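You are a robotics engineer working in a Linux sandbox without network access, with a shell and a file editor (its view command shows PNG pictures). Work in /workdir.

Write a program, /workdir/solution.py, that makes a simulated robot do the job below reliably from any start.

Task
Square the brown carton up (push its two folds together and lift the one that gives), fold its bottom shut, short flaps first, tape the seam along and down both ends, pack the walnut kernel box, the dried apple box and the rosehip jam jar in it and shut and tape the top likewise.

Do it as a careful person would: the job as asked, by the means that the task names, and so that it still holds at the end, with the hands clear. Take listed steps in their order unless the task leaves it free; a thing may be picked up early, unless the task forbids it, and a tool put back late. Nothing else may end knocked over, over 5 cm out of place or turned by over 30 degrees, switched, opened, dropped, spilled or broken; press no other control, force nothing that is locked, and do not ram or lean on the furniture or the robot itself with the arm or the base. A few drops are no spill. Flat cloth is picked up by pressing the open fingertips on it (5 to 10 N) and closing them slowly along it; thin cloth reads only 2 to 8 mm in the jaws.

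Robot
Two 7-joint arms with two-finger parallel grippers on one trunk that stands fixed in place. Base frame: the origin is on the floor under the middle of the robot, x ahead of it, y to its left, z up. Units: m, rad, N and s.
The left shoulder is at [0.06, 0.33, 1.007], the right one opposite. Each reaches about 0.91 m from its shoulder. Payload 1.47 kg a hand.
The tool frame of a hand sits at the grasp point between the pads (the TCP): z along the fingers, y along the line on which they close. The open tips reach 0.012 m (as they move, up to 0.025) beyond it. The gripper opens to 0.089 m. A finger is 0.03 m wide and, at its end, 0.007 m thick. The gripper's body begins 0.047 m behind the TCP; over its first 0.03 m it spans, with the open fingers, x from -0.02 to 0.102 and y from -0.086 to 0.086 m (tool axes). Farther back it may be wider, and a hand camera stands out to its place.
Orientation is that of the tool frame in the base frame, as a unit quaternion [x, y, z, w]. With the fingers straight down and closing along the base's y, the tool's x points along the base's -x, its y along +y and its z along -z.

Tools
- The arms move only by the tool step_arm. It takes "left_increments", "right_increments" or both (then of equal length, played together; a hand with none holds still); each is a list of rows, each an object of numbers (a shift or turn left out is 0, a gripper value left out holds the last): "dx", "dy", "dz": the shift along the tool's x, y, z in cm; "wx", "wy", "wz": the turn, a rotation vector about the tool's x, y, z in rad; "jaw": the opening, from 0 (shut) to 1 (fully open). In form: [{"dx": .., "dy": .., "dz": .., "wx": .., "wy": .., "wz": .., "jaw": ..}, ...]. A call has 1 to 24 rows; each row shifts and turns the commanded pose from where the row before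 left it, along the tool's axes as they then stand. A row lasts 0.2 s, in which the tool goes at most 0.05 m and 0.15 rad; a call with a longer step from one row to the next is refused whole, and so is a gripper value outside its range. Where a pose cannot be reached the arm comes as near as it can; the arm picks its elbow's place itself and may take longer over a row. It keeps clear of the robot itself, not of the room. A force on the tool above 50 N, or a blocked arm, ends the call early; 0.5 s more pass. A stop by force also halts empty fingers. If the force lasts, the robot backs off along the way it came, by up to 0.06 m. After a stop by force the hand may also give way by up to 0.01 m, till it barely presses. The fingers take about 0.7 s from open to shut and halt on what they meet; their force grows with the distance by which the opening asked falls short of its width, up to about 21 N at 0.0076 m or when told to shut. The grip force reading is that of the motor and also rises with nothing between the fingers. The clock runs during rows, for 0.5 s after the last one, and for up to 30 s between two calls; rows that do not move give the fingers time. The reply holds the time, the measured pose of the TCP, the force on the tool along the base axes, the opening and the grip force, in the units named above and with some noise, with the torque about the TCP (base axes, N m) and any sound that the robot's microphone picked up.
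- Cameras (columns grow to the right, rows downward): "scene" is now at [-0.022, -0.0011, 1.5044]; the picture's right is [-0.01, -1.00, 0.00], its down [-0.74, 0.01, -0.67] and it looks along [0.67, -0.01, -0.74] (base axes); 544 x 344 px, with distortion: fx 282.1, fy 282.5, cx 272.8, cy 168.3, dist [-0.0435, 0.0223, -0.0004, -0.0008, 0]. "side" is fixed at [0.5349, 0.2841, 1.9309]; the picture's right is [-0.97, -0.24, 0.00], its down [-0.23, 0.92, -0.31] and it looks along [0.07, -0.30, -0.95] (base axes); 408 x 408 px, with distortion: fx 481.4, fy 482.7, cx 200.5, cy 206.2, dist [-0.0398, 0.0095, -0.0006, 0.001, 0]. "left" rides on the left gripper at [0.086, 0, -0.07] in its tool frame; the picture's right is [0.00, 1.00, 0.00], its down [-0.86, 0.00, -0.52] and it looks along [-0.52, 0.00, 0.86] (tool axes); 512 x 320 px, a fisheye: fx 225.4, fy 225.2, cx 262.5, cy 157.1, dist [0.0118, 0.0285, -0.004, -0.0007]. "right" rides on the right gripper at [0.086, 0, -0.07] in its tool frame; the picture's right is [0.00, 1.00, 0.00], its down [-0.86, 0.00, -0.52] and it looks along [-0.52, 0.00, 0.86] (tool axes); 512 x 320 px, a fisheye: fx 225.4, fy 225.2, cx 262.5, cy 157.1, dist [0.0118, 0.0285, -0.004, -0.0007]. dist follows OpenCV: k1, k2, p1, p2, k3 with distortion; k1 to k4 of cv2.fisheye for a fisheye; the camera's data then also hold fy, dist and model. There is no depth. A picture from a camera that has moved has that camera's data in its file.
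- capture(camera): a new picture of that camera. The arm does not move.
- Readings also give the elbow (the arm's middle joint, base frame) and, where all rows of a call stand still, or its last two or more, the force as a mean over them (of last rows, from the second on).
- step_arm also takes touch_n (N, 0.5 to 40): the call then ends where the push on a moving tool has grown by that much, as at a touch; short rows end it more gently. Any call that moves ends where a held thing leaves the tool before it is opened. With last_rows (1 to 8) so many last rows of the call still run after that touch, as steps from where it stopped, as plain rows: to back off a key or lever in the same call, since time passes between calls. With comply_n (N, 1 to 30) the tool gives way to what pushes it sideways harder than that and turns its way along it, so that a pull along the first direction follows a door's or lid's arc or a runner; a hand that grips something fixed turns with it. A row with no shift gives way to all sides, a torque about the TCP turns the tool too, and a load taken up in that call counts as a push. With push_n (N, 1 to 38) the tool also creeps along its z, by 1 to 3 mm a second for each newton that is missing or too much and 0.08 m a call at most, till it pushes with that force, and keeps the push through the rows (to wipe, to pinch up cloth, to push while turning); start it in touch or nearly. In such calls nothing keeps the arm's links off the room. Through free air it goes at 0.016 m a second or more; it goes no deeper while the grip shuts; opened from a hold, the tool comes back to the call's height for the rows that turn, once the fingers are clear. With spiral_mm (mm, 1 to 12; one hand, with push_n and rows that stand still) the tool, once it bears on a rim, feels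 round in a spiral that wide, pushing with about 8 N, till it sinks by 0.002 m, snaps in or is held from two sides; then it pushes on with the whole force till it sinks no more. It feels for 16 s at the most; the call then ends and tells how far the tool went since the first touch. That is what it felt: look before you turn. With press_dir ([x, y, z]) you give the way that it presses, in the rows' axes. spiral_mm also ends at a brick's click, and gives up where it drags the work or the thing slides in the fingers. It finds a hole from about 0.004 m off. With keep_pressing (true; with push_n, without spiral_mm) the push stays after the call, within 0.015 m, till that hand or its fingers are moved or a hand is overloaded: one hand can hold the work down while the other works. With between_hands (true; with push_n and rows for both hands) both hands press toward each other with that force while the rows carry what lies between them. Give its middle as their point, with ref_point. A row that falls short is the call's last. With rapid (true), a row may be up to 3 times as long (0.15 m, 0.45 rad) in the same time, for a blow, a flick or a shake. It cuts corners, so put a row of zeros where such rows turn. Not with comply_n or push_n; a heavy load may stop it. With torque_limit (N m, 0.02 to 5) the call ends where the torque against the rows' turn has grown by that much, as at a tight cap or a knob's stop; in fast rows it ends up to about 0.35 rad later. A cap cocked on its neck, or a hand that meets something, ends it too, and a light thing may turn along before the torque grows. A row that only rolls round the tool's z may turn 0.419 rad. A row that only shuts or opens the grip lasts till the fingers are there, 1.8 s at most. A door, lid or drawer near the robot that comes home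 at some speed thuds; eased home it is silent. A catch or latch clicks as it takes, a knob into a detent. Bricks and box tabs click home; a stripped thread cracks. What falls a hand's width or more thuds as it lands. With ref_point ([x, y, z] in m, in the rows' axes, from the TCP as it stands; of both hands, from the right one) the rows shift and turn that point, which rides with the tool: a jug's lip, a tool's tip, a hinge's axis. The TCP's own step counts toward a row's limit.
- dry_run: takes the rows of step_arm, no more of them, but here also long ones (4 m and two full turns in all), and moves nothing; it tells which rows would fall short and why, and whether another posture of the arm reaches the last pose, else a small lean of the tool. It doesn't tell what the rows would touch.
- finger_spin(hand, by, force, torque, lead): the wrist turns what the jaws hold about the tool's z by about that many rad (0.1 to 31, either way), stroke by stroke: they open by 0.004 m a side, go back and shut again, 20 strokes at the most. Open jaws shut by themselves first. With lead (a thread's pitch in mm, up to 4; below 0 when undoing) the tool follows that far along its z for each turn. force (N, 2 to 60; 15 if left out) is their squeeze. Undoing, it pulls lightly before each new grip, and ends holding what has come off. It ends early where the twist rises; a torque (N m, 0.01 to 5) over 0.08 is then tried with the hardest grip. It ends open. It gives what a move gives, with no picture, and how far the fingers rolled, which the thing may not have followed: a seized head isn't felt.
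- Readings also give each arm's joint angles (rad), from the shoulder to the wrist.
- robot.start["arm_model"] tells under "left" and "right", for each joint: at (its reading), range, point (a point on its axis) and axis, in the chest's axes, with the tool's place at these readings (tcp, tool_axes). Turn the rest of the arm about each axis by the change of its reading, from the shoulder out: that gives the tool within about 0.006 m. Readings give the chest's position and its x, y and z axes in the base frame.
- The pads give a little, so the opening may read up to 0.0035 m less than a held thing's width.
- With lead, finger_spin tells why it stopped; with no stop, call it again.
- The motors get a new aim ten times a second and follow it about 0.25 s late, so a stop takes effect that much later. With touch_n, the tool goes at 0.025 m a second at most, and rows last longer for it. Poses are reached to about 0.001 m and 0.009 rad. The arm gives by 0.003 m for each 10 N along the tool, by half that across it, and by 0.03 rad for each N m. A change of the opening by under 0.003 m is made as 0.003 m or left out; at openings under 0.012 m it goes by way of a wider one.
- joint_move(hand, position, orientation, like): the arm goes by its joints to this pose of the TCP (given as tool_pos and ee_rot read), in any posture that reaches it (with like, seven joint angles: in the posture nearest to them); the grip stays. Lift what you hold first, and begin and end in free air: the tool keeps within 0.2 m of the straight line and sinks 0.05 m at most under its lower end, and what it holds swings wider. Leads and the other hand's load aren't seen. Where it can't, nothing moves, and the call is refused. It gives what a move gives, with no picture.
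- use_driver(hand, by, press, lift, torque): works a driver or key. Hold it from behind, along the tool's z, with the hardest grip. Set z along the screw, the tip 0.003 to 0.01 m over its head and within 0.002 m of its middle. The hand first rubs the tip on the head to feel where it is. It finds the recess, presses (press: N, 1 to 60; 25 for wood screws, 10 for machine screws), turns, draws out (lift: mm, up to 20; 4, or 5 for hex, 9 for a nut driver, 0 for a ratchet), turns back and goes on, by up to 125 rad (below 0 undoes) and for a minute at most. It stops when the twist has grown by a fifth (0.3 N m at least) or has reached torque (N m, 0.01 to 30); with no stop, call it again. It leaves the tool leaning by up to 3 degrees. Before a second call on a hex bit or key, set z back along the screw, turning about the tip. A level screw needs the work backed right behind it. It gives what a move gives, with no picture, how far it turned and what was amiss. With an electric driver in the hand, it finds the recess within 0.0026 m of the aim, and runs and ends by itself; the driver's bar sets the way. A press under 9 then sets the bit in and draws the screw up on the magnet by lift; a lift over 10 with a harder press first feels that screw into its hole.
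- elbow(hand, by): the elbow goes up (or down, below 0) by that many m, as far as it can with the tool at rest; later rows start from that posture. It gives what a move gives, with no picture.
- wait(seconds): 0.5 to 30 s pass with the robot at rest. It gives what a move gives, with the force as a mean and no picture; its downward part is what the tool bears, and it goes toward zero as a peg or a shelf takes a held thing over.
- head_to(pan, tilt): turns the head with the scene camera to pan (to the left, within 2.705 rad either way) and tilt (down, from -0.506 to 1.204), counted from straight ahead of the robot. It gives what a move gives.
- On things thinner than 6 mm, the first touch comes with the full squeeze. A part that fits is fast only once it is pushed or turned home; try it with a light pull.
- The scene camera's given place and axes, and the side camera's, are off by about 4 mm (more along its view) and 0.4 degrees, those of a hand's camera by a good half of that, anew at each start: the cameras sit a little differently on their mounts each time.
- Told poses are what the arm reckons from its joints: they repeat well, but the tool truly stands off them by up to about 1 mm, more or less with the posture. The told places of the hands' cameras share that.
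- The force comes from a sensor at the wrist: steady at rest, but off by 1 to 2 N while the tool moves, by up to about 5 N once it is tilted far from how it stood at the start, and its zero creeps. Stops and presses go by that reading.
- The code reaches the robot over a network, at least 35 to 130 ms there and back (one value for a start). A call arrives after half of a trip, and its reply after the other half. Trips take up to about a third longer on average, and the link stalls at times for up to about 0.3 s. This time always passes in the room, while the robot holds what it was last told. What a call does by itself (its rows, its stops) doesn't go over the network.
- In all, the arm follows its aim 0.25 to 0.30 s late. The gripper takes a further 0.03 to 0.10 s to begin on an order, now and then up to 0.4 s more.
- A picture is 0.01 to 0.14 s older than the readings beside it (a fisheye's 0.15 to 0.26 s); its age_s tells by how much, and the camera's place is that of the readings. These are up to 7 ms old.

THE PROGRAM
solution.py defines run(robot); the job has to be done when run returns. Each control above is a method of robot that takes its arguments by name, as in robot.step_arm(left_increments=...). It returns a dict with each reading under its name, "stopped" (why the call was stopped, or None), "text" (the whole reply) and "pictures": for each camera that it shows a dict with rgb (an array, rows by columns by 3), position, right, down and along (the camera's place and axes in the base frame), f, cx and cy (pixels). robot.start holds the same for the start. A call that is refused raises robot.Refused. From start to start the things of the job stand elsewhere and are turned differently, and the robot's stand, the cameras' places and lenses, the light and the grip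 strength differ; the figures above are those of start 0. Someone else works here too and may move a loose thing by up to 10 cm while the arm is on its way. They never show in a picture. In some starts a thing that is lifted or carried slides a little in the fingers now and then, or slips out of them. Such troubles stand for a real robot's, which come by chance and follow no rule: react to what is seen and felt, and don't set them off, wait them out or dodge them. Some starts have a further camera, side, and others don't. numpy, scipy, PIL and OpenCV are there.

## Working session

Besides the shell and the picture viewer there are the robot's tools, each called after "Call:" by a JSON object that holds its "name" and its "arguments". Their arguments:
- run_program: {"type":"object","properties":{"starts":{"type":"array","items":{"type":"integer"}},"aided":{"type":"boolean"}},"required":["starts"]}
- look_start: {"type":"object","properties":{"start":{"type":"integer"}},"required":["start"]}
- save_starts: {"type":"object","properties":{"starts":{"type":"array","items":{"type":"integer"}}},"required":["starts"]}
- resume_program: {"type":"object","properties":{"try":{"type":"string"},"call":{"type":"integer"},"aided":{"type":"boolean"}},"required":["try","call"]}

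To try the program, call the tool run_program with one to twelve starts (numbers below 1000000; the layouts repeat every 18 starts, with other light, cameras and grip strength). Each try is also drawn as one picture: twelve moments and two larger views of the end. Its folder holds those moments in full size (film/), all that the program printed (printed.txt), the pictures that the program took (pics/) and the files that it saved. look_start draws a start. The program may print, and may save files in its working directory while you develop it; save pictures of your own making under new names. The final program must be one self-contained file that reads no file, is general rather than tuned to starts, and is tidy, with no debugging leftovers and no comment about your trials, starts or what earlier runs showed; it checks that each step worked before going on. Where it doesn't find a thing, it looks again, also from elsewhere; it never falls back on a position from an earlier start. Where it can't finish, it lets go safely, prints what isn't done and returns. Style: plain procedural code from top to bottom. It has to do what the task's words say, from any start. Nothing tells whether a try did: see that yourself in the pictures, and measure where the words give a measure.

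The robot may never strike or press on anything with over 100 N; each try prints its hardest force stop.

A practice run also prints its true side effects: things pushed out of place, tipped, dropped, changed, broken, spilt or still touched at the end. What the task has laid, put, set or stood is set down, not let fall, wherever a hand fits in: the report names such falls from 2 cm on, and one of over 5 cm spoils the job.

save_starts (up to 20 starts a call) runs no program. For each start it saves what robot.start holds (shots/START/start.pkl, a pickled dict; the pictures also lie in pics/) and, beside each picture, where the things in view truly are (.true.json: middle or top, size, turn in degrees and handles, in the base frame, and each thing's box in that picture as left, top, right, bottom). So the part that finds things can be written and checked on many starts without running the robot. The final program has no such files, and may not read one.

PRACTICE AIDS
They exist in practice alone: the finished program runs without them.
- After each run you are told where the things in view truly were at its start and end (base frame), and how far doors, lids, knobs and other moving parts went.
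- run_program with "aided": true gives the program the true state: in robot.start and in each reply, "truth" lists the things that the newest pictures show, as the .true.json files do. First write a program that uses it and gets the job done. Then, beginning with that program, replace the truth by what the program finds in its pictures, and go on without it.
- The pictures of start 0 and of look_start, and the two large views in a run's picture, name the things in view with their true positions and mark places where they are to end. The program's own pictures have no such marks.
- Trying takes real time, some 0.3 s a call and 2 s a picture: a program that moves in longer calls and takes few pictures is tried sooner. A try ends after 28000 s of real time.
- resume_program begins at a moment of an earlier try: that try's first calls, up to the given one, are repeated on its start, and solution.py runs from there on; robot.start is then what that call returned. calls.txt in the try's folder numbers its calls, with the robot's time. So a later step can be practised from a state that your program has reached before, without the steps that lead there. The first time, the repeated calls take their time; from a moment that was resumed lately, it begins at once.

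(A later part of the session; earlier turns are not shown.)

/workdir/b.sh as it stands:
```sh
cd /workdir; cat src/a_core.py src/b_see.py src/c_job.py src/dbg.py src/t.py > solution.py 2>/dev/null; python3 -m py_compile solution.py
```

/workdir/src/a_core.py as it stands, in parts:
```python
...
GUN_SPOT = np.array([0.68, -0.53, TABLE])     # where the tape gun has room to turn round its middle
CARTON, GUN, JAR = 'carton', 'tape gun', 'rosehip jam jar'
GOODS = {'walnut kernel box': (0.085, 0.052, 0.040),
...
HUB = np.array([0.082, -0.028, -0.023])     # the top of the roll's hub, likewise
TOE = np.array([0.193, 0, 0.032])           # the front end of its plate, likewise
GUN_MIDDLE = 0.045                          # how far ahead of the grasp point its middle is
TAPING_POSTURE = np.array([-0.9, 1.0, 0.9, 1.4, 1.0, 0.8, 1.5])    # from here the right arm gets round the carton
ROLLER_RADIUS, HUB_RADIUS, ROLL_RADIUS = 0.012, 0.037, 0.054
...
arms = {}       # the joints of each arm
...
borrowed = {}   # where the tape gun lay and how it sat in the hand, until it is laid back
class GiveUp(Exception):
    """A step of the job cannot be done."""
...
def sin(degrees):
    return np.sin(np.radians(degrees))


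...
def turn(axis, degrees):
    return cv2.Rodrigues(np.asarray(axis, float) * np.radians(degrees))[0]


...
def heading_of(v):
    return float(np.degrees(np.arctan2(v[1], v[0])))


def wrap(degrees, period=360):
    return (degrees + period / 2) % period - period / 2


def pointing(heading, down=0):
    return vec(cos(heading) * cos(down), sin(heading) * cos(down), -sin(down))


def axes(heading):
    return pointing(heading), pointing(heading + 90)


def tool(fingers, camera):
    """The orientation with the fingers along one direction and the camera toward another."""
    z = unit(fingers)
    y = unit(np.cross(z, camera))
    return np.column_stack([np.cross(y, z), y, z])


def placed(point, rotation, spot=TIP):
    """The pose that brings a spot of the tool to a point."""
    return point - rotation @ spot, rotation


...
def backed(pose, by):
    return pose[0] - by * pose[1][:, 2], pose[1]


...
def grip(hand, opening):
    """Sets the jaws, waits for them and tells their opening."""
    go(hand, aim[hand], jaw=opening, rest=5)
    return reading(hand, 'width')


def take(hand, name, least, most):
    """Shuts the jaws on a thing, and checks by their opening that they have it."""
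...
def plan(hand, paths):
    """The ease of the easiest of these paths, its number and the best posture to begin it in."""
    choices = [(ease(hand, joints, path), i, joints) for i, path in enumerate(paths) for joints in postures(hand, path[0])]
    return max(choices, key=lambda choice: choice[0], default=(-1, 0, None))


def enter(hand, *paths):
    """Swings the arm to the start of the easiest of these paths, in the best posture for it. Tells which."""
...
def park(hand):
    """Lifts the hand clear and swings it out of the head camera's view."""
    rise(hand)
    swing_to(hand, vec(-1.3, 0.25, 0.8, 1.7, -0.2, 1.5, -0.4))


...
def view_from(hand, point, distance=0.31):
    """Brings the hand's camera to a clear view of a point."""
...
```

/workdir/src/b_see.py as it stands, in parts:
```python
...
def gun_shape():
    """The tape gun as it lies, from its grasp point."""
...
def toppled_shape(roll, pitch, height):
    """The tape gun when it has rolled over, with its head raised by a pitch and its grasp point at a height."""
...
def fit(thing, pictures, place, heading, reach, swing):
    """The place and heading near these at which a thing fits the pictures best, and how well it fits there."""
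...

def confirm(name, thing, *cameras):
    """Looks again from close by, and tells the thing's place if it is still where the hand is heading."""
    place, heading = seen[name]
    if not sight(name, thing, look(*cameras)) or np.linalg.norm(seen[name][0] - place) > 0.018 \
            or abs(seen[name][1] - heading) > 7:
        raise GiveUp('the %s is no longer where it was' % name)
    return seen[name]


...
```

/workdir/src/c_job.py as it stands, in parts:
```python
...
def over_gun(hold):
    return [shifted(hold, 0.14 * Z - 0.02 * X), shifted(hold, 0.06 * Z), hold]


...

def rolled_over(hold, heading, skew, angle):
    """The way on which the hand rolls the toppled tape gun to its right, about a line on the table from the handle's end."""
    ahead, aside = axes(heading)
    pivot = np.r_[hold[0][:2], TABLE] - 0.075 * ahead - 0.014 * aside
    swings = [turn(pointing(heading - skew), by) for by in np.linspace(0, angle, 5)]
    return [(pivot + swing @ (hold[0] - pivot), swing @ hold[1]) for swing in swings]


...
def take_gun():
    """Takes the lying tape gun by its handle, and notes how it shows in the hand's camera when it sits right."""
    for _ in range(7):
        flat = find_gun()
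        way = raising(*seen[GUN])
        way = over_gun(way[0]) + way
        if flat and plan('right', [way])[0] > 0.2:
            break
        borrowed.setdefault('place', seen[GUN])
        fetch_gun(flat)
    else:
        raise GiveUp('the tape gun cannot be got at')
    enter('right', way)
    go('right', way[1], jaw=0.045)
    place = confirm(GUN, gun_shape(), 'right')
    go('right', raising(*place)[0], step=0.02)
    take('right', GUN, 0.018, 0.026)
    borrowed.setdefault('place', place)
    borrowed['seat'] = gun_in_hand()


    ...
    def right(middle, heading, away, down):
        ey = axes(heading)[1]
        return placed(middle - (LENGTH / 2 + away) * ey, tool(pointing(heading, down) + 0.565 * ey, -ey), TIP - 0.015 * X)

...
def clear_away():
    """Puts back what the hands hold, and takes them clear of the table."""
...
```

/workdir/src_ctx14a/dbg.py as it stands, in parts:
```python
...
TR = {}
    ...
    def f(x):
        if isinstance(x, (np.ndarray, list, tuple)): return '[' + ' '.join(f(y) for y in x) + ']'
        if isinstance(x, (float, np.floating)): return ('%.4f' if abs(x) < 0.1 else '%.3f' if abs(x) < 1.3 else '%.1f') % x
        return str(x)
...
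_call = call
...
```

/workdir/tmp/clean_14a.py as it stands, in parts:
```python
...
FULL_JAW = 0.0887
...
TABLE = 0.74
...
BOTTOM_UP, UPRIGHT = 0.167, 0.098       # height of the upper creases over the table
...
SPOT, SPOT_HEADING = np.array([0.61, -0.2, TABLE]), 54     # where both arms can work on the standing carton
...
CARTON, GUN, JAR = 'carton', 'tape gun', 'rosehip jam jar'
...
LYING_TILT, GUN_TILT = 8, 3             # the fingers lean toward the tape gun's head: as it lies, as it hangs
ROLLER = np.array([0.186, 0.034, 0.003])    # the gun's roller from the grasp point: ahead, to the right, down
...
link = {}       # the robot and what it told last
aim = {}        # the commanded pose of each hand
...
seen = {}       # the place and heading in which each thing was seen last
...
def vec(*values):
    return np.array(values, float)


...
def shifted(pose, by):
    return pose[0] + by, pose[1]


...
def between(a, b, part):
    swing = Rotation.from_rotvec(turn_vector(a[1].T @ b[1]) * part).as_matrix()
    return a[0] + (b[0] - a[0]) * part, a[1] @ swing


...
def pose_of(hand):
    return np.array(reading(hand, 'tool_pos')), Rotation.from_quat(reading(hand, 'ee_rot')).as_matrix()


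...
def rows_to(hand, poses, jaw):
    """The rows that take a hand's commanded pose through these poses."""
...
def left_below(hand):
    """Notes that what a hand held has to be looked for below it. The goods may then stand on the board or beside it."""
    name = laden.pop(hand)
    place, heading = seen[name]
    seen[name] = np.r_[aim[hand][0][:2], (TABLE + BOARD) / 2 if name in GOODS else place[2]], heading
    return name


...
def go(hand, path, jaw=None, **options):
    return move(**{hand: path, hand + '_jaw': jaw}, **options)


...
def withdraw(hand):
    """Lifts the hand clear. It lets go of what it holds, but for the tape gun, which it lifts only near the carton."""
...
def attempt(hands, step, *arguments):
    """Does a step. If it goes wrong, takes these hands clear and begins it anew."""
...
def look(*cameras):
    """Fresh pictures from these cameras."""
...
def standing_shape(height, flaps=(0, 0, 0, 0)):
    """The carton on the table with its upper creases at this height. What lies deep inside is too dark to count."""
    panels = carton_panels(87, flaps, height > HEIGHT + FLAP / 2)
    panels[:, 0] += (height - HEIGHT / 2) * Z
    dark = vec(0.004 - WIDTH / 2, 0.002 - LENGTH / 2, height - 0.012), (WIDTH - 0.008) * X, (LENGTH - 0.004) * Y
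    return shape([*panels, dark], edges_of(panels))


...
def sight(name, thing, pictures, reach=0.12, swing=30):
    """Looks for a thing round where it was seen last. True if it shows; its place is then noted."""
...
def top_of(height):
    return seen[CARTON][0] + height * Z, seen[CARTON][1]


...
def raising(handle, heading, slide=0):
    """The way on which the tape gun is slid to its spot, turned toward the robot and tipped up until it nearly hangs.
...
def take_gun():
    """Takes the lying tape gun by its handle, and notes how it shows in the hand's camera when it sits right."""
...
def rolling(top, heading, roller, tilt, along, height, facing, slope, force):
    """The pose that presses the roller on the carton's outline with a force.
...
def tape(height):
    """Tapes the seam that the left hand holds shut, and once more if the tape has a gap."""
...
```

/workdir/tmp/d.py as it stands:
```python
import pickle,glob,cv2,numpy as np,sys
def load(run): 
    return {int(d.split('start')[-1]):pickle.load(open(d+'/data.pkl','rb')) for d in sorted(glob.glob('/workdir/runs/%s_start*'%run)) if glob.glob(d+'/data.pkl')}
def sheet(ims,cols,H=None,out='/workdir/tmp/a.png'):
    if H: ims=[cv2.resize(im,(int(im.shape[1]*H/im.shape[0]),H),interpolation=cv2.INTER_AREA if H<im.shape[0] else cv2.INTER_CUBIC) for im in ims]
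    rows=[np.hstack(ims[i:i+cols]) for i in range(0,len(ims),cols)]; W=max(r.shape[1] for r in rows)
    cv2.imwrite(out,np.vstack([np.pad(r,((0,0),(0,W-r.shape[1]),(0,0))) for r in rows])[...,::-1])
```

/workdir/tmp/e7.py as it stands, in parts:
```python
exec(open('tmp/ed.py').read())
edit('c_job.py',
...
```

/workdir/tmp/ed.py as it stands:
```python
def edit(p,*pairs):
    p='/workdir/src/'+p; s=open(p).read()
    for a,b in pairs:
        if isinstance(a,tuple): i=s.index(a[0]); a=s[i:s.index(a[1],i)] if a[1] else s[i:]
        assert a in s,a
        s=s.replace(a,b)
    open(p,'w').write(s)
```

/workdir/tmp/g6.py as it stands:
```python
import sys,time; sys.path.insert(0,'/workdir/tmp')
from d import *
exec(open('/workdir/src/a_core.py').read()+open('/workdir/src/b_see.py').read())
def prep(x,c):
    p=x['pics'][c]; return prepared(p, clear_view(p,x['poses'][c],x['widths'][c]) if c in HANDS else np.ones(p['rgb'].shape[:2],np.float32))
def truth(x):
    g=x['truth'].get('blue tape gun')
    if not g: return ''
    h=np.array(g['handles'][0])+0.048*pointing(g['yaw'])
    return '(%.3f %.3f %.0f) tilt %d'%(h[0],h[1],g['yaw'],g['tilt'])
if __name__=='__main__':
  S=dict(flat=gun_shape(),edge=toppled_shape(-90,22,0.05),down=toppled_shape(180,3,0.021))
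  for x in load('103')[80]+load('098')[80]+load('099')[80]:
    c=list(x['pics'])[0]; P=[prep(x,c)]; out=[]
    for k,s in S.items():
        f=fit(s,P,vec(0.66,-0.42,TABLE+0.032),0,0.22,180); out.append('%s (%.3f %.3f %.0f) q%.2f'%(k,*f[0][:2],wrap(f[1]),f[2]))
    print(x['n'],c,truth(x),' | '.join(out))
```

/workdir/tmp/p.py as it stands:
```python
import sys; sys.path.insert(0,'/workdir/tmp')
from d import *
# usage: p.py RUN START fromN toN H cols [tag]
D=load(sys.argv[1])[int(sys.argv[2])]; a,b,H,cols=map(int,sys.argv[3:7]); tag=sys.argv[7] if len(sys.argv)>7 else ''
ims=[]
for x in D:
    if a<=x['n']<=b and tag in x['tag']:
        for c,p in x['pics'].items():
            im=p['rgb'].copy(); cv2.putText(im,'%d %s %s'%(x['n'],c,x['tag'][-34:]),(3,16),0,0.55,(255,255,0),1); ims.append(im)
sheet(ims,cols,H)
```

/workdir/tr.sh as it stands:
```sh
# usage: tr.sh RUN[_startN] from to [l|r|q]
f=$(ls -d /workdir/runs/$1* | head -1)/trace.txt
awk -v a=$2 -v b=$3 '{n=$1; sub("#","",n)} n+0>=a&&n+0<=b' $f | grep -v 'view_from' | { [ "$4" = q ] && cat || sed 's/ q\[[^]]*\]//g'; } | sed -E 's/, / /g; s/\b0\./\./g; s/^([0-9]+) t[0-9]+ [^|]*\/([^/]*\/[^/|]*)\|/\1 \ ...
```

View /workdir/tmp/a.png

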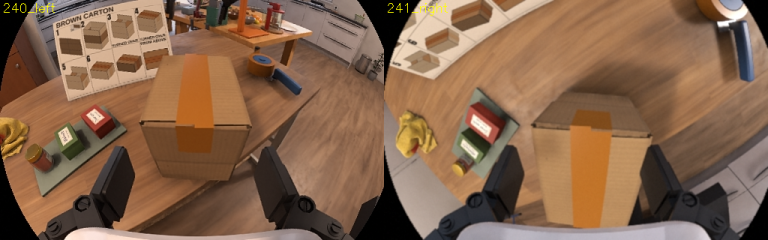

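View /workdir/runs/106_start88/film.png

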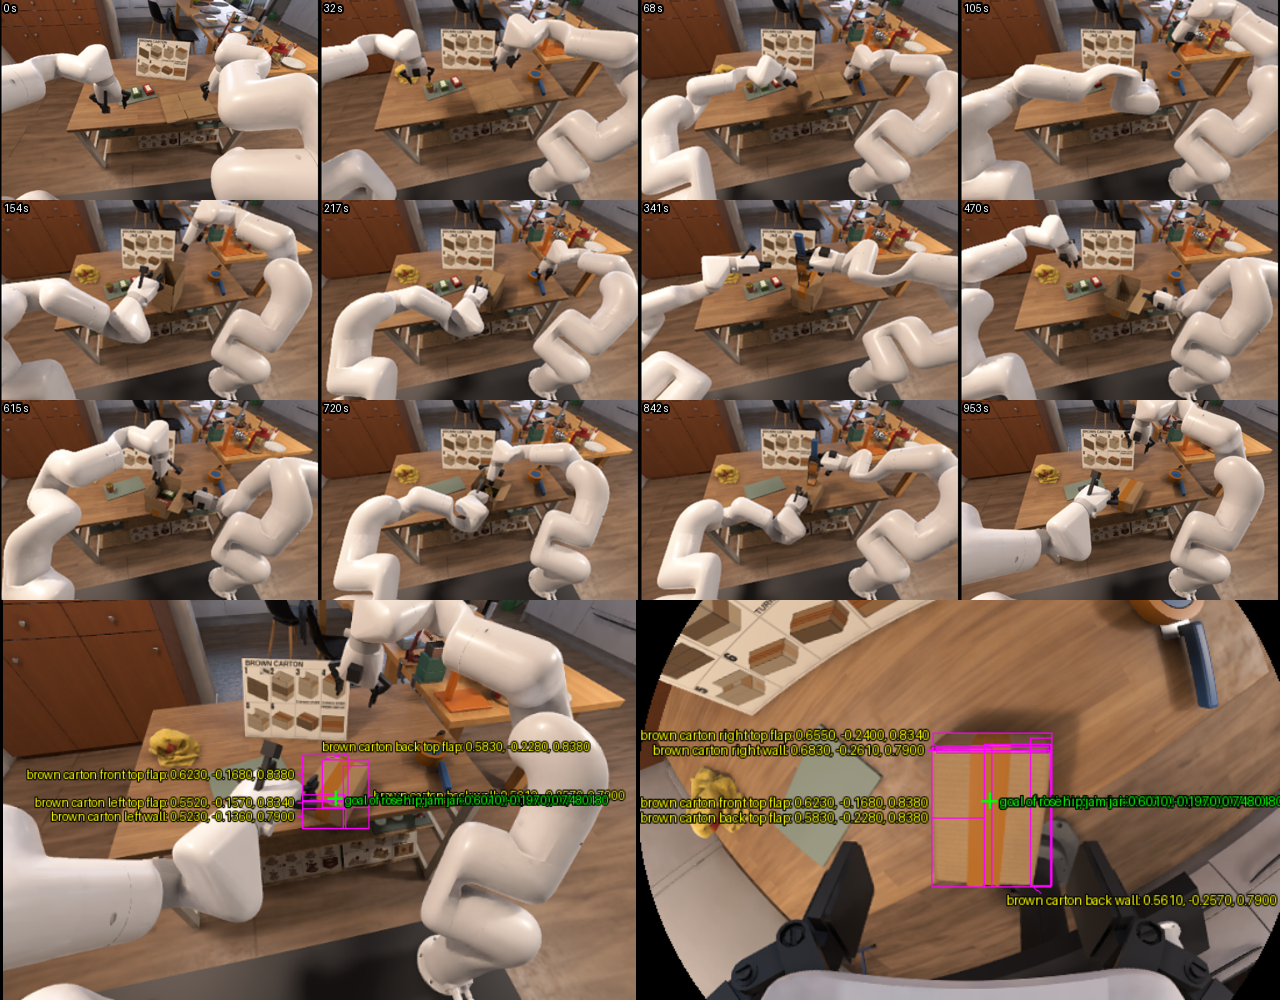

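```bash
cd /workdir; for r in 049_start8 063_start44 066_start43 070_start47 070_start50 072_start47 075_start51 086_start58 086_start61 086_start63 086_start66; do grep -h "left the tool" runs/$r/printed.txt | cut -c1-150 | sed "s/^/$r /"; done; sed -n 128,134p runs/095_start80/calls.txt | cut -c1-200; n=$(grep -h "left the tool" runs/086_start58/printed.txt | head -1 | sed 's/#\([0-9]*\).*/\1/'); sh tr.sh 086_start58 $((n-3)) $n r;  n=127; sh tr.sh 070_start47 $((n-3)) $n r
```

```text
049_start8 #81 !!  step_arm stopped in row 2 (right hand): the held thing left the tool; the commanded pose is now the measured one F [-3.0 1.000 2.0] [0.0000 0.
049_start8 <run_path>.GiveUp: the arms were stopped: stopped in row 2 (right hand): the held thing left the tool; the commanded pose is now the measured one
063_start44 #100 !! whole_job:1399/shut_flaps:1047/fold_long_flaps:1021 step_arm stopped in row 3 (right hand): the held thing left the tool; the commanded pose i
066_start43 #74 !! pack_goods:1437/attempt:425/pick_up:1399 step_arm stopped in row 5 (left hand): the held thing left the tool; the commanded pose is now the mea
066_start43 Trying again, because the arms were stopped: stopped in row 5 (left hand): the held thing left the tool; the commanded pose is now the measured one.
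070_start47 #127 !! whole_job:1544/tape:1250/seat_gun:1134 joint_move stopped (right hand): the held thing left the tool; the commanded pose is now the measured o
070_start50 #452 !! whole_job:1548/tape:1252/tape_seam:1197 step_arm stopped in row 3 (left hand): the held thing left the tool; the commanded pose is now the mea
072_start47 #296 !! _job:1555/pack_goods:1544/attempt:443/pack:1522/pick_up:1457 step_arm stopped in row 5 (left hand): the held thing left the tool; the commande
072_start47 #418 !! e_job:1557/tape:1263/attempt:443/run_tape:1257/seat_gun:1147 joint_move stopped (right hand): the held thing left the tool; the commanded pose
075_start51 #162 !! _job:1561/tape:1264/attempt:444/run_tape:1260/tape_seam:1212 step_arm stopped in row 4 (left hand): the held thing left the tool; the commande
086_start58 #130 !! mbda>:1639/tape:1302/attempt:461/run_tape:1294/seat_gun:1173 joint_move stopped (right hand): the held thing left the tool; the commanded pose
086_start61 #160 !! bda>:1639/tape:1302/attempt:461/run_tape:1296/tape_seam:1257 step_arm stopped in row 4 (left hand): the held thing left the tool; the commande
086_start63 #161 !! bda>:1639/tape:1302/attempt:461/run_tape:1296/tape_seam:1257 step_arm stopped in row 4 (left hand): the held thing left the tool; the commande
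086_start63 #435 !! bda>:1643/tape:1302/attempt:461/run_tape:1296/tape_seam:1257 step_arm stopped in row 4 (left hand): the held thing left the tool; the commande
086_start66 #178 !! bda>:1639/tape:1302/attempt:461/run_tape:1296/tape_seam:1257 step_arm stopped in row 4 (left hand): the held thing left the tool; the commande
128 228.2 s step_arm
129 229.2 s step_arm
130 229.3 s capture
131 236.4 s step_arm
132 241.8 s step_arm
133 242.6 s step_arm
134 243.7 s step_arm
#127 in hand [.0009 .0027 -.0003] 11.0 1.5
128 run_tape:1293/take_gun:1138 | [.656 -.54 .912] F[.7 .0 -4.3] w0.0219
129 run_tape:1294/seat_gun:1173 | [.675 -.509 .962] F[.5 .3 -4.5] w0.0219
130 run_tape:1294/seat_gun:1173 | [.698 -.494 .994] F[.1 -.3 -1.0] w0.0000
124 attempt:439/take_gun:1119 | [.611 -.487 1.032] F[-.3 .0 -4.1] w0.0220
125 tape:1250/seat_gun:1134 | [.636 -.46 1.061] F[.7 .0 -4.0] w0.0220
126 tape:1250/seat_gun:1134 | [.669 -.468 1.094] F[-.1 .6 -4.1] w0.0220
127 tape:1250/seat_gun:1134 | [.705 -.523 1.108] F[-.1 .7 -.1] w0.0000
```

```bash
cd /workdir && cat > src/t.py <<'E'
_note = note
def note(*a, file=None):
    if file or a[0] not in ('UNSEEN', 'shows', 'see'): _note(*a, file=file)
_find_gun = find_gun
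def find_gun():
    try: return _find_gun()
    finally:
        g = TR.get('blue tape gun')
        if link.pop('dropped', 0): note('landed', *((g['centre'], g['yaw'], g['tilt']) if g else ('?',)))

def drop_cycle(height, part):
    take_gun()
    way = raising(*seen[GUN])
    go('right', way + [shifted(way[-1], 0.015 * Z)], step=0.02, swing=0.1)
    sight(CARTON, standing_shape(height, (90, 90, 90, 90)), look('left'), 0.03)
    note('carton', seen[CARTON][0][:2], seen[CARTON][1])
    entry = rolling(*top_of(height), ROLLER, GUN_TILT, -0.172, -0.037, 0, 104, 0)
    start = aim['right']
    poses = [between(start, entry, p) for p in np.linspace(0, 1, 17)[1:]]
    rows = rows_to('right', poses, None)
    k = int(part * 16); rows = rows[:k + 4]
    rows[k]['jaw'] = 0.032 / FULL_JAW
    _call('step_arm', right_increments=rows)
    aim['right'] = pose_of('right'); left_below('right'); link['dropped'] = 1
    note('drop at', part, aim['right'][0])
    withdraw('right')

@guarded
def run(robot):
    seen[GUN] = vec(0.70, -0.54, TABLE + 0.032), -17
    seen[CARTON] = SPOT, SPOT_HEADING
    for part in (0.1, 0.3, 0.2, 0.45, 0.15, 0.6, 0.35, 0.25, 0.75):
        attempt(['right'], drop_cycle, BOTTOM_UP, part)
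    tape(BOTTOM_UP)
E
sh b.sh
```

```text
(no output)
```

Call:
{"name": "resume_program", "arguments": {"try": "106_start85", "call": 114, "aided": true}}

```text
start 85: the program ran to its end; ended at 718 s after 200 calls; force stops 0; side effects: parcel back bottom is still touched; parcel front bottom is still touched; picture: runs/107_start85/film.png
truly, at the start (base frame, m): brown carton middle [0.652, -0.193, 0.742], turned -72.0 degrees; walnut kernel box middle [0.712, 0.088, 0.769], turned -12.0 degrees; brown carton inside top [0.612, -0.206, 0.813], turned -72.0 degrees; dried apple box middle [0.693, -0.005, 0.767], turned -6.0 degrees; rosehip jam jar middle [0.731, 0.178, 0.781], turned -2.0 degrees; brown carton left bottom flap middle [0.567, -0.189, 0.748], turned to 0.0 degrees (shut 90.0, open 0.0); brown carton front bottom flap middle [0.572, -0.219, 0.742], turned to 0.0 degrees (shut 90.0, open 0.0); brown carton left wall middle [0.643, -0.164, 0.748], turned to 2.0 degrees (shut 90.0, open 0.0); brown carton back bottom flap middle [0.617, -0.352, 0.751], turned to 0.0 degrees (shut 90.0, open 0.0); produce board middle [0.711, 0.085, 0.744], turned -12.0 degrees; brown carton back wall middle [0.696, -0.325, 0.751], turned to 178.0 degrees (shut 90.0, open 0.0); brown carton left top flap middle [0.718, -0.139, 0.748], turned to 0.0 degrees (shut 90.0, open 0.0); brown carton front top flap middle [0.732, -0.166, 0.742], turned to 0.0 degrees (shut 90.0, open 0.0)
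truly, at the end (base frame, m): brown carton middle [0.564, -0.258, 0.859], turned -38.0 degrees; walnut kernel box middle [0.712, 0.09, 0.769], turned -12.0 degrees; brown carton inside top [0.608, -0.201, 0.901], turned -38.0 degrees; dried apple box middle [0.693, -0.003, 0.767], turned -6.0 degrees; rosehip jam jar middle [0.73, 0.181, 0.781], turned -2.0 degrees; brown carton left bottom flap middle [0.557, -0.163, 0.903], turned to 90.0 degrees (shut 90.0, open 0.0); brown carton left wall middle [0.53, -0.14, 0.859], turned to 87.3 degrees (shut 90.0, open 0.0); brown carton front bottom flap middle [0.586, -0.229, 0.907], turned to 90.3 degrees (shut 90.0, open 0.0); brown carton back bottom flap middle [0.635, -0.176, 0.907], turned to 90.3 degrees (shut 90.0, open 0.0); brown carton back wall middle [0.657, -0.148, 0.859], turned to 92.7 degrees (shut 90.0, open 0.0); brown carton left top flap middle [0.53, -0.14, 0.779], turned to 0.0 degrees (shut 90.0, open 0.0); brown carton right bottom flap middle [0.664, -0.242, 0.903], turned to 90.0 degrees (shut 90.0, open 0.0); brown carton front top flap middle [0.564, -0.257, 0.775], turned to 0.2 degrees (shut 90.0, open 0.0); brown carton back top flap middle [0.656, -0.148, 0.775], turned to 1.4 degrees (shut 90.0, open 0.0); brown carton right wall middle [0.691, -0.265, 0.859], turned to 87.3 degrees (shut 90.0, open 0.0); blue tape gun middle [0.667, -0.514, 0.827], turned -31.0 degrees
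truly, parts that move: brown carton left bottom flap turns from 90 (shut) to 0 (open) degrees: 0 at the start, 0 to 117.8 on the way, 90 at the end; brown carton front bottom flap turns from 90 (shut) to 0 (open) degrees: 0 at the start, -1.4 to 90.3 on the way, 90.3 at the end; brown carton left wall turns from 90 (shut) to 0 (open) degrees: 2 at the start, 2 to 135 on the way, 87.3 at the end; brown carton back bottom flap turns from 90 (shut) to 0 (open) degrees: 0 at the start, -1.6 to 90.3 on the way, 90.3 at the end; brown carton back wall turns from 90 (shut) to 0 (open) degrees: 178 at the start, 45 to 178 on the way, 92.7 at the end; brown carton left top flap turns from 90 (shut) to 0 (open) degrees: 0 at the start, 0 to 0 on the way, 0 at the end; brown carton front top flap turns from 90 (shut) to 0 (open) degrees: 0 at the start, -0.3 to 0.9 on the way, 0.2 at the end; brown carton back top flap turns from 90 (shut) to 0 (open) degrees: 0 at the start, 0 to 2.8 on the way, 1.4 at the end
#15 carton [0.611 -0.203] 52.5
#15 drop at 0.100 [0.681 -0.521 0.975]
#26 landed [0.680 -0.527 0.767] -139.0 176
#26 fetch False 1 20
#44 fetch False 1 0
#66 fetch False 1 0
Trying again, because the tape gun was not found.
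Trying again, because the tape gun was not found.
Trying again, because the tape gun was not found.
#199 GIVEUP the tape gun was not found
```

```bash
cd /workdir && sh tr.sh 107_start85 68 78 r; python3 tmp/p.py 107 85 60 100 200 4
```

```text
68 take_gun:1286/fetch_gun:1260 | [.583 -.471 .904] F[.1 -.3 -.1] w0.0598
69 take_gun:1286/fetch_gun:1260 | [.593 -.458 .912] F[.3 -.1 -.1] w0.0598
70 take_gun:1286/fetch_gun:1261 | [.614 -.458 .832] F[.3 .0 .2] w0.0547
71 take_gun:1286/fetch_gun:1264 | [.613 -.458 .772] F[.3 -.1 .1] w0.0547
72 fetch_gun:1265/take:340 | [.613 -.459 .771] F[.2 -.3 -.1] w0.0335
73 take_gun:1286/fetch_gun:1266 | [.677 -.446 .772] F[.4 -1.2 -.1] w0.0335
74 take_gun:1286/fetch_gun:1269 | [.655 -.457 .776] F[-.2 -.3 2.5] w0.0335
75 take_gun:1286/fetch_gun:1270 | [.655 -.456 .776] F[2.2 .3 2.5] w0.0601
76 take_gun:1286/fetch_gun:1273 | [.62 -.474 .821] F[-.2 -.4 -1.7] w0.0601
77 fetch_gun:1274/withdraw:463 | [.593 -.49 .861] F[-.3 -.5 -1.6] w0.0601
78 fetch_gun:1274/withdraw:464 | [.593 -.49 1.041] F[.0 -.4 .1] w0.0601
```

View /workdir/tmp/a.png

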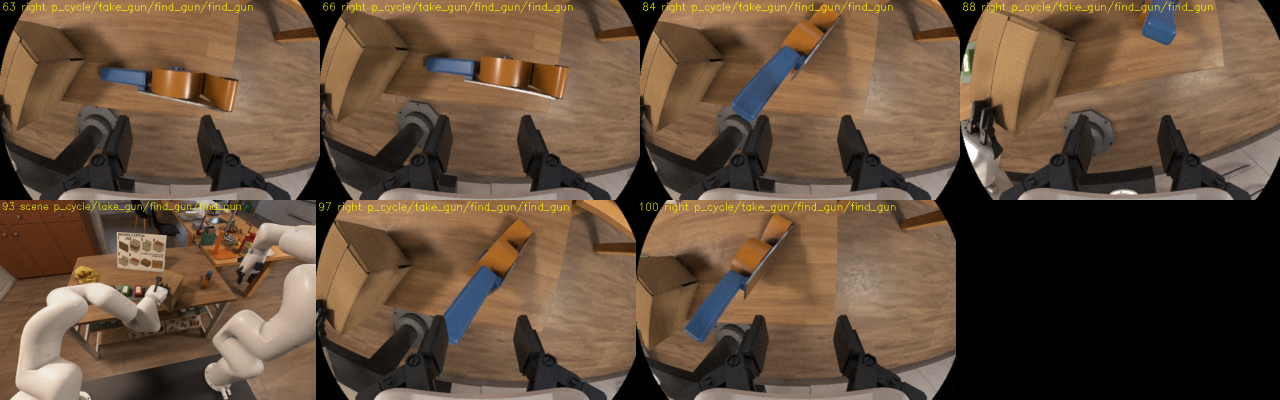

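```bash
cd /workdir && python3 - <<'E'
exec(open('tmp/ed.py').read())
edit('a_core.py',("""TAPING_POSTURE =""","""TOPPLED = {'upside down': (180, 3, 0.021),      # how else it can rest: its roll, its pitch, the height of the grasp point
           'on edge': (-90, 22, 0.05), 'handle up': (-90, -51, 0.135)}
TAPING_POSTURE ="""))
edit('b_see.py',(("def find_gun():","def confirm("),'''def find_gun():
    """Finds the tape gun likewise, and tells how it rests. That it has toppled is believed only when two looks agree."""
    shapes, sightings = dict({rest: toppled_shape(*TOPPLED[rest]) for rest in TOPPLED}, flat=gun_shape()), []

    def likeliest(pictures, reach, least):
        fits = {rest: fit(thing, pictures, *seen[GUN], reach, 180) for rest, thing in shapes.items()}
        rest = max(fits, key=lambda rest: fits[rest][2])
        note('shows', rest, *fits[rest], [f[2] for f in fits.values()])
        if fits[rest][2] < least:
            return None
        seen[GUN] = fits[rest][:2]
        return rest

    for aside in (0, 0, 0.12, -0.12, 0):
        view_from('right', seen[GUN][0] + turn(Z, seen[GUN][1]) @ vec(0.04, 0.02, 0.023) + aside * Y, 0.3)
        pictures = look('right')
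        if sight(GUN, shapes['flat'], pictures, 0.22, 180):
            return 'flat'
        rest = likeliest(pictures, 0.22, 0.75)
        if rest in TOPPLED and any(rest == was and np.linalg.norm(seen[GUN][0] - place) < 0.02 for was, place in sightings):
            return rest
        sightings.append((rest, seen[GUN][0]))
        if not rest:
            park('right')
            likeliest(look('scene'), 0.3, 0.48)
    raise GiveUp('the tape gun was not found')


'''))
edit('c_job.py',(("def rolled_over(","    else:\n        raise GiveUp('the tape gun cannot be got at')"),'''def rolled_over(hold, heading):
    """The way on which the hand rolls the upturned tape gun on to its edge, over its roll and the end of its handle."""
    ahead, aside = axes(heading)
    pivot = np.r_[hold[0][:2], TABLE] - 0.075 * ahead - 0.014 * aside
    swings = [turn(pointing(heading - 22), angle) for angle in np.linspace(0, 70, 5)]
    return [(pivot + swing @ (hold[0] - pivot), swing @ hold[1]) for swing in swings]


def fetch_gun(rest):
    """Slides the tape gun to its spot and turns it away from the robot. If it is upside down, rolls it on to its edge.

    The fingers slant as far as the arm's reach asks.
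    """
    handle, heading = seen[GUN]
    outward, ahead = heading_of(handle - arms['right']['points'][1]), pointing(heading)
    spot, goal = (GUN_SPOT, 0) if rest == 'flat' else (RIGHTING_SPOT, -60)
    for part, lean in [(part, lean) for part in (1, 0.6, 0.3, 0) for lean in (0, 20, 40)]:
        fingers = pointing(outward, 90 - lean)
        clear_of_roll = fingers if rest == 'flat' else fingers + max(0, 0.55 - fingers @ ahead) * ahead
        offset = (TOE[2] + 0.01 * sin(lean)) * Z - (GUN_MIDDLE + 0.03) * ahead
        swings = [turn(Z, by) for by in np.linspace(0, wrap(goal - heading) * part, 6)]
        ways = [over_gun((np.r_[handle[:2], TABLE] + GUN_MIDDLE * ahead + offset, rotation))
                + [(spot + swing @ offset, swing @ rotation) for swing in swings]
                for rotation in (tool(clear_of_roll, ahead), tool(fingers, -ahead)) if rotation[2, 0] > -0.2]
        rolls = rest == 'upside down' and part == 1 and not lean
        if rolls:
            ways = [way + rolled_over(way[-1], goal) for way in ways]
        if plan('right', ways)[0] > 0.2:
            break
    note('fetch', rest, part, lean)
    way = ways[enter('right', *ways)]
    go('right', way[1], jaw=0.055)
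    if rest == 'flat':
        confirm(GUN, gun_shape(), 'right')
    go('right', way[2], step=0.015)
    take('right', GUN, 0.018, 0.044)
    go('right', way[3:], step=0.015, swing=0.09, rest=1)
    grip('right', 0.06)
    heading += wrap(goal - heading) * part
    seen[GUN] = spot + TOE[2] * Z - GUN_MIDDLE * pointing(heading) - 0.08 * rolls * axes(heading)[1], heading
    go('right', backed(aim['right'], 0.06), step=0.008)
    withdraw('right')


def tip_gun_over(rest):
    """Tips the tape gun, which stands on edge, on to its plate with the fingertips against its roll."""
    handle, heading = seen[GUN]
    (ahead, aside), (roll, pitch, _) = axes(heading), TOPPLED[rest]
    point = np.r_[handle[:2], TABLE + 0.088] + (turn(Y, -pitch) @ turn(X, roll) @ (HUB * (1, -1, -1)))[0] * ahead
    outward = heading_of(point - arms['right']['points'][1])
    for lean in (0, 20, 40):
        pose = placed(point, tool(pointing(outward, 90 - lean), pointing(outward)))
        way = [shifted(pose, left * aside + up * Z) for left, up in ((0.075, 0.16), (0.075, 0), (-0.035, 0), (-0.02, 0.1))]
        if plan('right', [way])[0] > 0.2:
            break
    enter('right', way)
    grip('right', 0)
    go('right', way[1], step=0.02)
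    go('right', way[2:], step=0.008)
    seen[GUN] = handle - 0.06 * aside, heading
    withdraw('right')


def take_gun():
    """Takes the tape gun by its handle once it lies flat, and notes how it shows in the hand's camera when it sits right."""
    for _ in range(8):
        rest = find_gun()
        way = raising(*seen[GUN])
        way = over_gun(way[0]) + way
        if rest == 'flat' and plan('right', [way])[0] > 0.2:
            break
        borrowed.setdefault('place', seen[GUN])
        has_room = np.linalg.norm((seen[GUN][0] + GUN_MIDDLE * pointing(seen[GUN][1]) - RIGHTING_SPOT)[:2]) < 0.05
        if rest == 'handle up' or rest == 'on edge' and has_room:
            tip_gun_over(rest)
        else:
            fetch_gun(rest)
'''))
edit('a_core.py',("CARTON, GUN, JAR =","""RIGHTING_SPOT = np.array([0.715, -0.51, TABLE])     # where it has room to fall over
CARTON, GUN, JAR ="""))
s=open('src/t.py').read()
s=s.replace("('UNSEEN', 'shows', 'see')","('UNSEEN', 'see')")
s=s[:s.index('@guarded')]+'''@guarded
def run(robot):
    seen[GUN] = vec(0.64, -0.53, TABLE + 0.032), -60
    seen[CARTON] = SPOT, SPOT_HEADING
    borrowed['place'] = vec(0.70, -0.54, TABLE + 0.032), -17
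    for part in (0.3, 0.2, 0.45, 0.15, 0.6):
        drop_cycle(BOTTOM_UP, part)
    take_gun()
'''
open('src/t.py','w').write(s)
E
sh b.sh
```

```text
(no output)
```

Call:
{"name": "resume_program", "arguments": {"try": "107_start85", "call": 192, "aided": true}}

```text
start 85: the program ran to its end; ended at 1295 s after 393 calls; force stops 0; side effects: parcel back bottom is still touched; parcel front bottom is still touched; parcel gun is still touched; picture: runs/108_start85/film.png
truly, at the start (base frame, m): brown carton middle [0.652, -0.193, 0.742], turned -72.0 degrees; walnut kernel box middle [0.712, 0.088, 0.769], turned -12.0 degrees; brown carton inside top [0.612, -0.206, 0.813], turned -72.0 degrees; dried apple box middle [0.693, -0.005, 0.767], turned -6.0 degrees; rosehip jam jar middle [0.731, 0.178, 0.781], turned -2.0 degrees; brown carton left bottom flap middle [0.567, -0.189, 0.748], turned to 0.0 degrees (shut 90.0, open 0.0); brown carton front bottom flap middle [0.572, -0.219, 0.742], turned to 0.0 degrees (shut 90.0, open 0.0); brown carton left wall middle [0.643, -0.164, 0.748], turned to 2.0 degrees (shut 90.0, open 0.0); brown carton back bottom flap middle [0.617, -0.352, 0.751], turned to 0.0 degrees (shut 90.0, open 0.0); produce board middle [0.711, 0.085, 0.744], turned -12.0 degrees; brown carton back wall middle [0.696, -0.325, 0.751], turned to 178.0 degrees (shut 90.0, open 0.0); brown carton left top flap middle [0.718, -0.139, 0.748], turned to 0.0 degrees (shut 90.0, open 0.0); brown carton front top flap middle [0.732, -0.166, 0.742], turned to 0.0 degrees (shut 90.0, open 0.0)
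truly, at the end (base frame, m): brown carton middle [0.564, -0.258, 0.859], turned -38.0 degrees; walnut kernel box middle [0.712, 0.09, 0.769], turned -12.0 degrees; brown carton inside top [0.607, -0.201, 0.901], turned -38.0 degrees; dried apple box middle [0.693, -0.003, 0.767], turned -6.0 degrees; rosehip jam jar middle [0.73, 0.181, 0.781], turned -2.0 degrees; brown carton left bottom flap middle [0.557, -0.164, 0.903], turned to 90.0 degrees (shut 90.0, open 0.0); brown carton left wall middle [0.529, -0.141, 0.859], turned to 87.2 degrees (shut 90.0, open 0.0); blue tape gun middle [0.598, -0.564, 0.769], turned -81.0 degrees; brown carton front bottom flap middle [0.585, -0.229, 0.907], turned to 90.3 degrees (shut 90.0, open 0.0); brown carton back bottom flap middle [0.635, -0.176, 0.907], turned to 90.3 degrees (shut 90.0, open 0.0); brown carton back wall middle [0.656, -0.148, 0.859], turned to 92.8 degrees (shut 90.0, open 0.0); brown carton left top flap middle [0.529, -0.141, 0.779], turned to 0.0 degrees (shut 90.0, open 0.0); brown carton right bottom flap middle [0.663, -0.242, 0.903], turned to 90.0 degrees (shut 90.0, open 0.0); brown carton front top flap middle [0.564, -0.258, 0.775], turned to 0.4 degrees (shut 90.0, open 0.0); brown carton back top flap middle [0.656, -0.148, 0.775], turned to 0.6 degrees (shut 90.0, open 0.0); brown carton right wall middle [0.691, -0.265, 0.859], turned to 87.2 degrees (shut 90.0, open 0.0)
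truly, parts that move: brown carton left bottom flap turns from 90 (shut) to 0 (open) degrees: 0 at the start, 0 to 90 on the way, 90 at the end; brown carton front bottom flap turns from 90 (shut) to 0 (open) degrees: 0 at the start, 0 to 90.3 on the way, 90.3 at the end; brown carton left wall turns from 90 (shut) to 0 (open) degrees: 2 at the start, 2 to 87.5 on the way, 87.2 at the end; brown carton back bottom flap turns from 90 (shut) to 0 (open) degrees: 0 at the start, 0 to 90.3 on the way, 90.3 at the end; brown carton back wall turns from 90 (shut) to 0 (open) degrees: 178 at the start, 92.5 to 178 on the way, 92.8 at the end; brown carton left top flap turns from 90 (shut) to 0 (open) degrees: 0 at the start, 0 to 0 on the way, 0 at the end; brown carton front top flap turns from 90 (shut) to 0 (open) degrees: 0 at the start, 0 to 0.5 on the way, 0.4 at the end; brown carton right bottom flap turns from 90 (shut) to 0 (open) degrees: 90 at the start, 90 to 90 on the way, 90 at the end
89 0.629]
#87 landed [0.673 -0.488 0.767] -142.0 176
#87 fetch upside down 1 20
#102 shows upside down [0.702 -0.467 0.772] -54.4 1.228 [1.228 0.469 0.378 0.646]
#105 shows upside down [0.700 -0.468 0.772] -54.0 1.213 [1.213 0.509 0.251 0.656]
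#105 fetch upside down 1 0
#123 shows on edge [0.626 -0.485 0.772] -83.7 0.934 [0.714 0.934 0.563 0.661]
#126 shows on edge [0.625 -0.476 0.772] -83.2 0.919 [0.680 0.919 0.640 0.643]
#126 fetch on edge 1 0
#143 shows on edge [0.698 -0.474 0.772] -60.8 1.001 [0.728 1.001 0.741 0.694]
#146 shows on edge [0.699 -0.477 0.772] -60.8 1.027 [0.758 1.027 0.738 0.674]
#172 carton [0.611 -0.203] 52.3
#172 drop at 0.450 [0.755 -0.436 1.011]
#177 shows on edge [0.786 -0.401 0.772] -180.1 0.974 [0.641 0.974 0.589 0.657]
#180 shows on edge [0.782 -0.400 0.772] -180.5 0.948 [0.691 0.948 0.807 0.622]
#180 landed [0.735 -0.398 0.789] -180.0 90
#180 fetch on edge 1 20
#197 shows on edge [0.694 -0.470 0.772] -60.0 0.990 [0.746 0.990 0.735 0.691]
#200 shows on edge [0.696 -0.474 0.772] -60.0 1.035 [0.754 1.035 0.719 0.689]
#212 shows on edge [0.649 -0.498 0.772] -79.5 0.958 [0.732 0.958 0.639 0.661]
#215 shows on edge [0.650 -0.498 0.772] -79.9 0.935 [0.712 0.935 0.641 0.656]
#215 fetch on edge 1 0
#232 shows on edge [0.695 -0.468 0.772] -60.4 0.984 [0.781 0.984 0.755 0.679]
#235 shows on edge [0.695 -0.467 0.772] -60.4 1.003 [0.766 1.003 0.726 0.700]
#261 carton [0.611 -0.203] 52.3
#261 drop at 0.150 [0.693 -0.506 0.979]
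#269 shows upside down [0.734 -0.504 0.772] -121.8 1.224 [1.224 0.412 0.236 0.635]
#272 shows upside down [0.732 -0.504 0.772] -121.8 1.207 [1.207 0.496 0.294 0.630]
#272 landed [0.693 -0.533 0.767] -123.0 176
#272 fetch upside down 1 0
#289 shows on edge [0.618 -0.481 0.772] -88.2 0.853 [0.685 0.853 0.382 0.692]
#292 shows on edge [0.618 -0.480 0.772] -87.8 0.924 [0.667 0.924 0.643 0.649]
#292 fetch on edge 1 0
#309 shows on edge [0.700 -0.476 0.772] -60.8 1.014 [0.754 1.014 0.731 0.703]
#312 shows on edge [0.701 -0.478 0.772] -60.8 1.005 [0.769 1.005 0.717 0.689]
#338 carton [0.611 -0.203] 52.3
#338 drop at 0.600 [0.779 -0.409 1.023]
#343 shows on edge [0.777 -0.354 0.772] -181.2 1.070 [0.688 1.070 0.388 0.739]
#346 shows on edge [0.773 -0.355 0.772] -180.8 0.908 [0.687 0.908 0.779 0.640]
#346 landed [0.726 -0.353 0.789] 180.0 90
#346 fetch on edge 1 20
#363 shows on edge [0.697 -0.473 0.772] -60.8 1.006 [0.748 1.006 0.751 0.682]
#366 shows on edge [0.696 -0.473 0.772] -60.8 1.004 [0.734 1.004 0.723 0.692]
#388 DONE
```

```bash
cd /workdir && head -16 runs/108_start85/printed.txt | grep -v "shows on edge" | cut -c1-110; python3 - <<'E'
exec(open('tmp/ed.py').read())
edit('c_job.py',("""        way = [shifted(pose, left * aside + up * Z) for left, up in ((0.075, 0.16), (0.075, 0), (-0.035, 0), (-0.02, 0.1))]
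""","""        way = [shifted(pose, left * aside + up * Z)
               for left, up in ((0.075, 0.16), (0.075, 0), (0.04, 0), (0.003, 0.015), (-0.04, 0.015), (-0.03, 0.1))]
"""))
s=open('src/t.py').read()
s=s.replace("('UNSEEN', 'see')","('UNSEEN', 'see', 'shows')")
s=s[:s.index('@guarded')]+'''_tip = tip_gun_over
def tip_gun_over(rest):
    note('tip', rest); _tip(rest)

@guarded
def run(robot):
    seen[GUN] = vec(0.66, -0.55, TABLE + 0.032), 17
    seen[CARTON] = SPOT, SPOT_HEADING
    for part in (0.05, 0.25, 0.35, 0.55, 0.7, 0.12, 0.4):
        drop_cycle(UPRIGHT, part)
    tape(UPRIGHT)
    clear_away()
'''
open('src/t.py','w').write(s)
E
sh b.sh; grep capture runs/106_start93/calls.txt | awk '{printf $1" "}' | cut -d' ' -f48-70
```

```text
#20 carton [0.611 -0.203] 52.3
#20 drop at 0.300 [0.718 -0.479 0.992]
#31 landed [0.737 -0.430 0.789] -158.0 90
#31 fetch on edge 1 20
#76 carton [0.611 -0.203] 52.3
#76 drop at 0.200 [0.706 -0.492 0.986]
#84 shows upside down [0.719 -0.474 0.772] -141.6 1.216 [1.216 0.487 0.279 0.751]
#87 shows upside down [0.721 -0.474 0.772] -141.2 1.230 [1.230 0.481 0.289 0.629]
#87 landed [0.673 -0.488 0.767] -142.0 176
#87 fetch upside down 1 20
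#102 shows upside down [0.702 -0.467 0.772] -54.4 1.228 [1.228 0.469 0.378 0.646]
#105 shows upside down [0.700 -0.468 0.772] -54.0 1.213 [1.213 0.509 0.251 0.656]
359 360 366 367 388 389 392 396 400 404 406 410 420 439 461 471 472 
```

```bash
cd /workdir && grep -n "see \|UNSEEN" runs/108_start85/trace.txt | head -3 | cut -c1-150; cat > tmp/g8.py <<'E'
exec(open('/workdir/tmp/g6.py').read().split("if __name__")[0])
S=dict({r:toppled_shape(*TOPPLED[r]) for r in TOPPLED},flat=gun_shape())
for x in load('107')[85]:
    if not 80<x['n']<125: continue
    c=list(x['pics'])[0]; P=[prep(x,c)]; out=[]
    for k,s in S.items():
        f=fit(s,P,x['seen'][GUN][0],0,0.22,180); out.append('%s (%.3f %.3f %.0f) q%.2f'%(k[:6],*f[0][:2],wrap(f[1]),f[2]))
    print(x['n'],c,' | '.join(out))
E
python3 tmp/g8.py
```

```text
11:#12 see drop_cycle/take_gun/confirm tape gun (0.594 -0.503 -78) q1.35 moved 8 err 2 -3 2.2 
19:#20 see drop_cycle carton (0.611 -0.203 52) q0.42 moved 4 err 0 -1 0.3 bb=90 fb=90 lb=90 lw=87 rb=90
62:#68 see drop_cycle/take_gun/confirm tape gun (0.600 -0.518 -80) q1.34 moved 8 err 1 -3 1.9 
84 right upside (0.663 -0.469 -18) q0.72 | on edg (0.654 -0.499 -32) q0.82 | handle (0.654 -0.503 -29) q0.94 | flat (0.617 -0.444 137) q0.84
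88 right upside (0.616 -0.494 152) q0.39 | on edg (0.647 -0.474 95) q0.32 | handle (0.623 -0.505 -44) q0.58 | flat (0.691 -0.573 122) q0.67
93 scene upside (0.734 -0.611 161) q0.50 | on edg (0.757 -0.597 143) q0.49 | handle (0.675 -0.532 -37) q0.55 | flat (0.476 -0.544 -88) q0.26
97 right upside (0.559 -0.473 -3) q0.82 | on edg (0.648 -0.505 -29) q0.89 | handle (0.654 -0.505 -32) q0.91 | flat (0.551 -0.501 -23) q0.77
100 right upside (0.550 -0.384 141) q0.74 | on edg (0.672 -0.484 -56) q0.76 | handle (0.655 -0.505 -30) q0.95 | flat (0.579 -0.362 130) q0.87
105 right upside (0.784 -0.180 -40) q0.19 | on edg (0.533 -0.597 86) q0.19 | handle (0.597 -0.177 51) q0.14 | flat (0.400 -0.329 90) q0.19
110 scene upside (0.721 -0.600 161) q0.39 | on edg (0.756 -0.597 143) q0.49 | handle (0.676 -0.532 -37) q0.55 | flat (0.475 -0.554 -89) q0.27
115 right upside (0.549 -0.425 148) q0.71 | on edg (0.669 -0.493 -44) q0.81 | handle (0.652 -0.503 -29) q0.99 | flat (0.575 -0.401 136) q0.89
120 right upside (0.350 -0.343 108) q0.21 | on edg (0.542 -0.459 -89) q0.21 | handle (0.539 -0.437 89) q0.18 | flat (0.387 -0.360 83) q0.17
```

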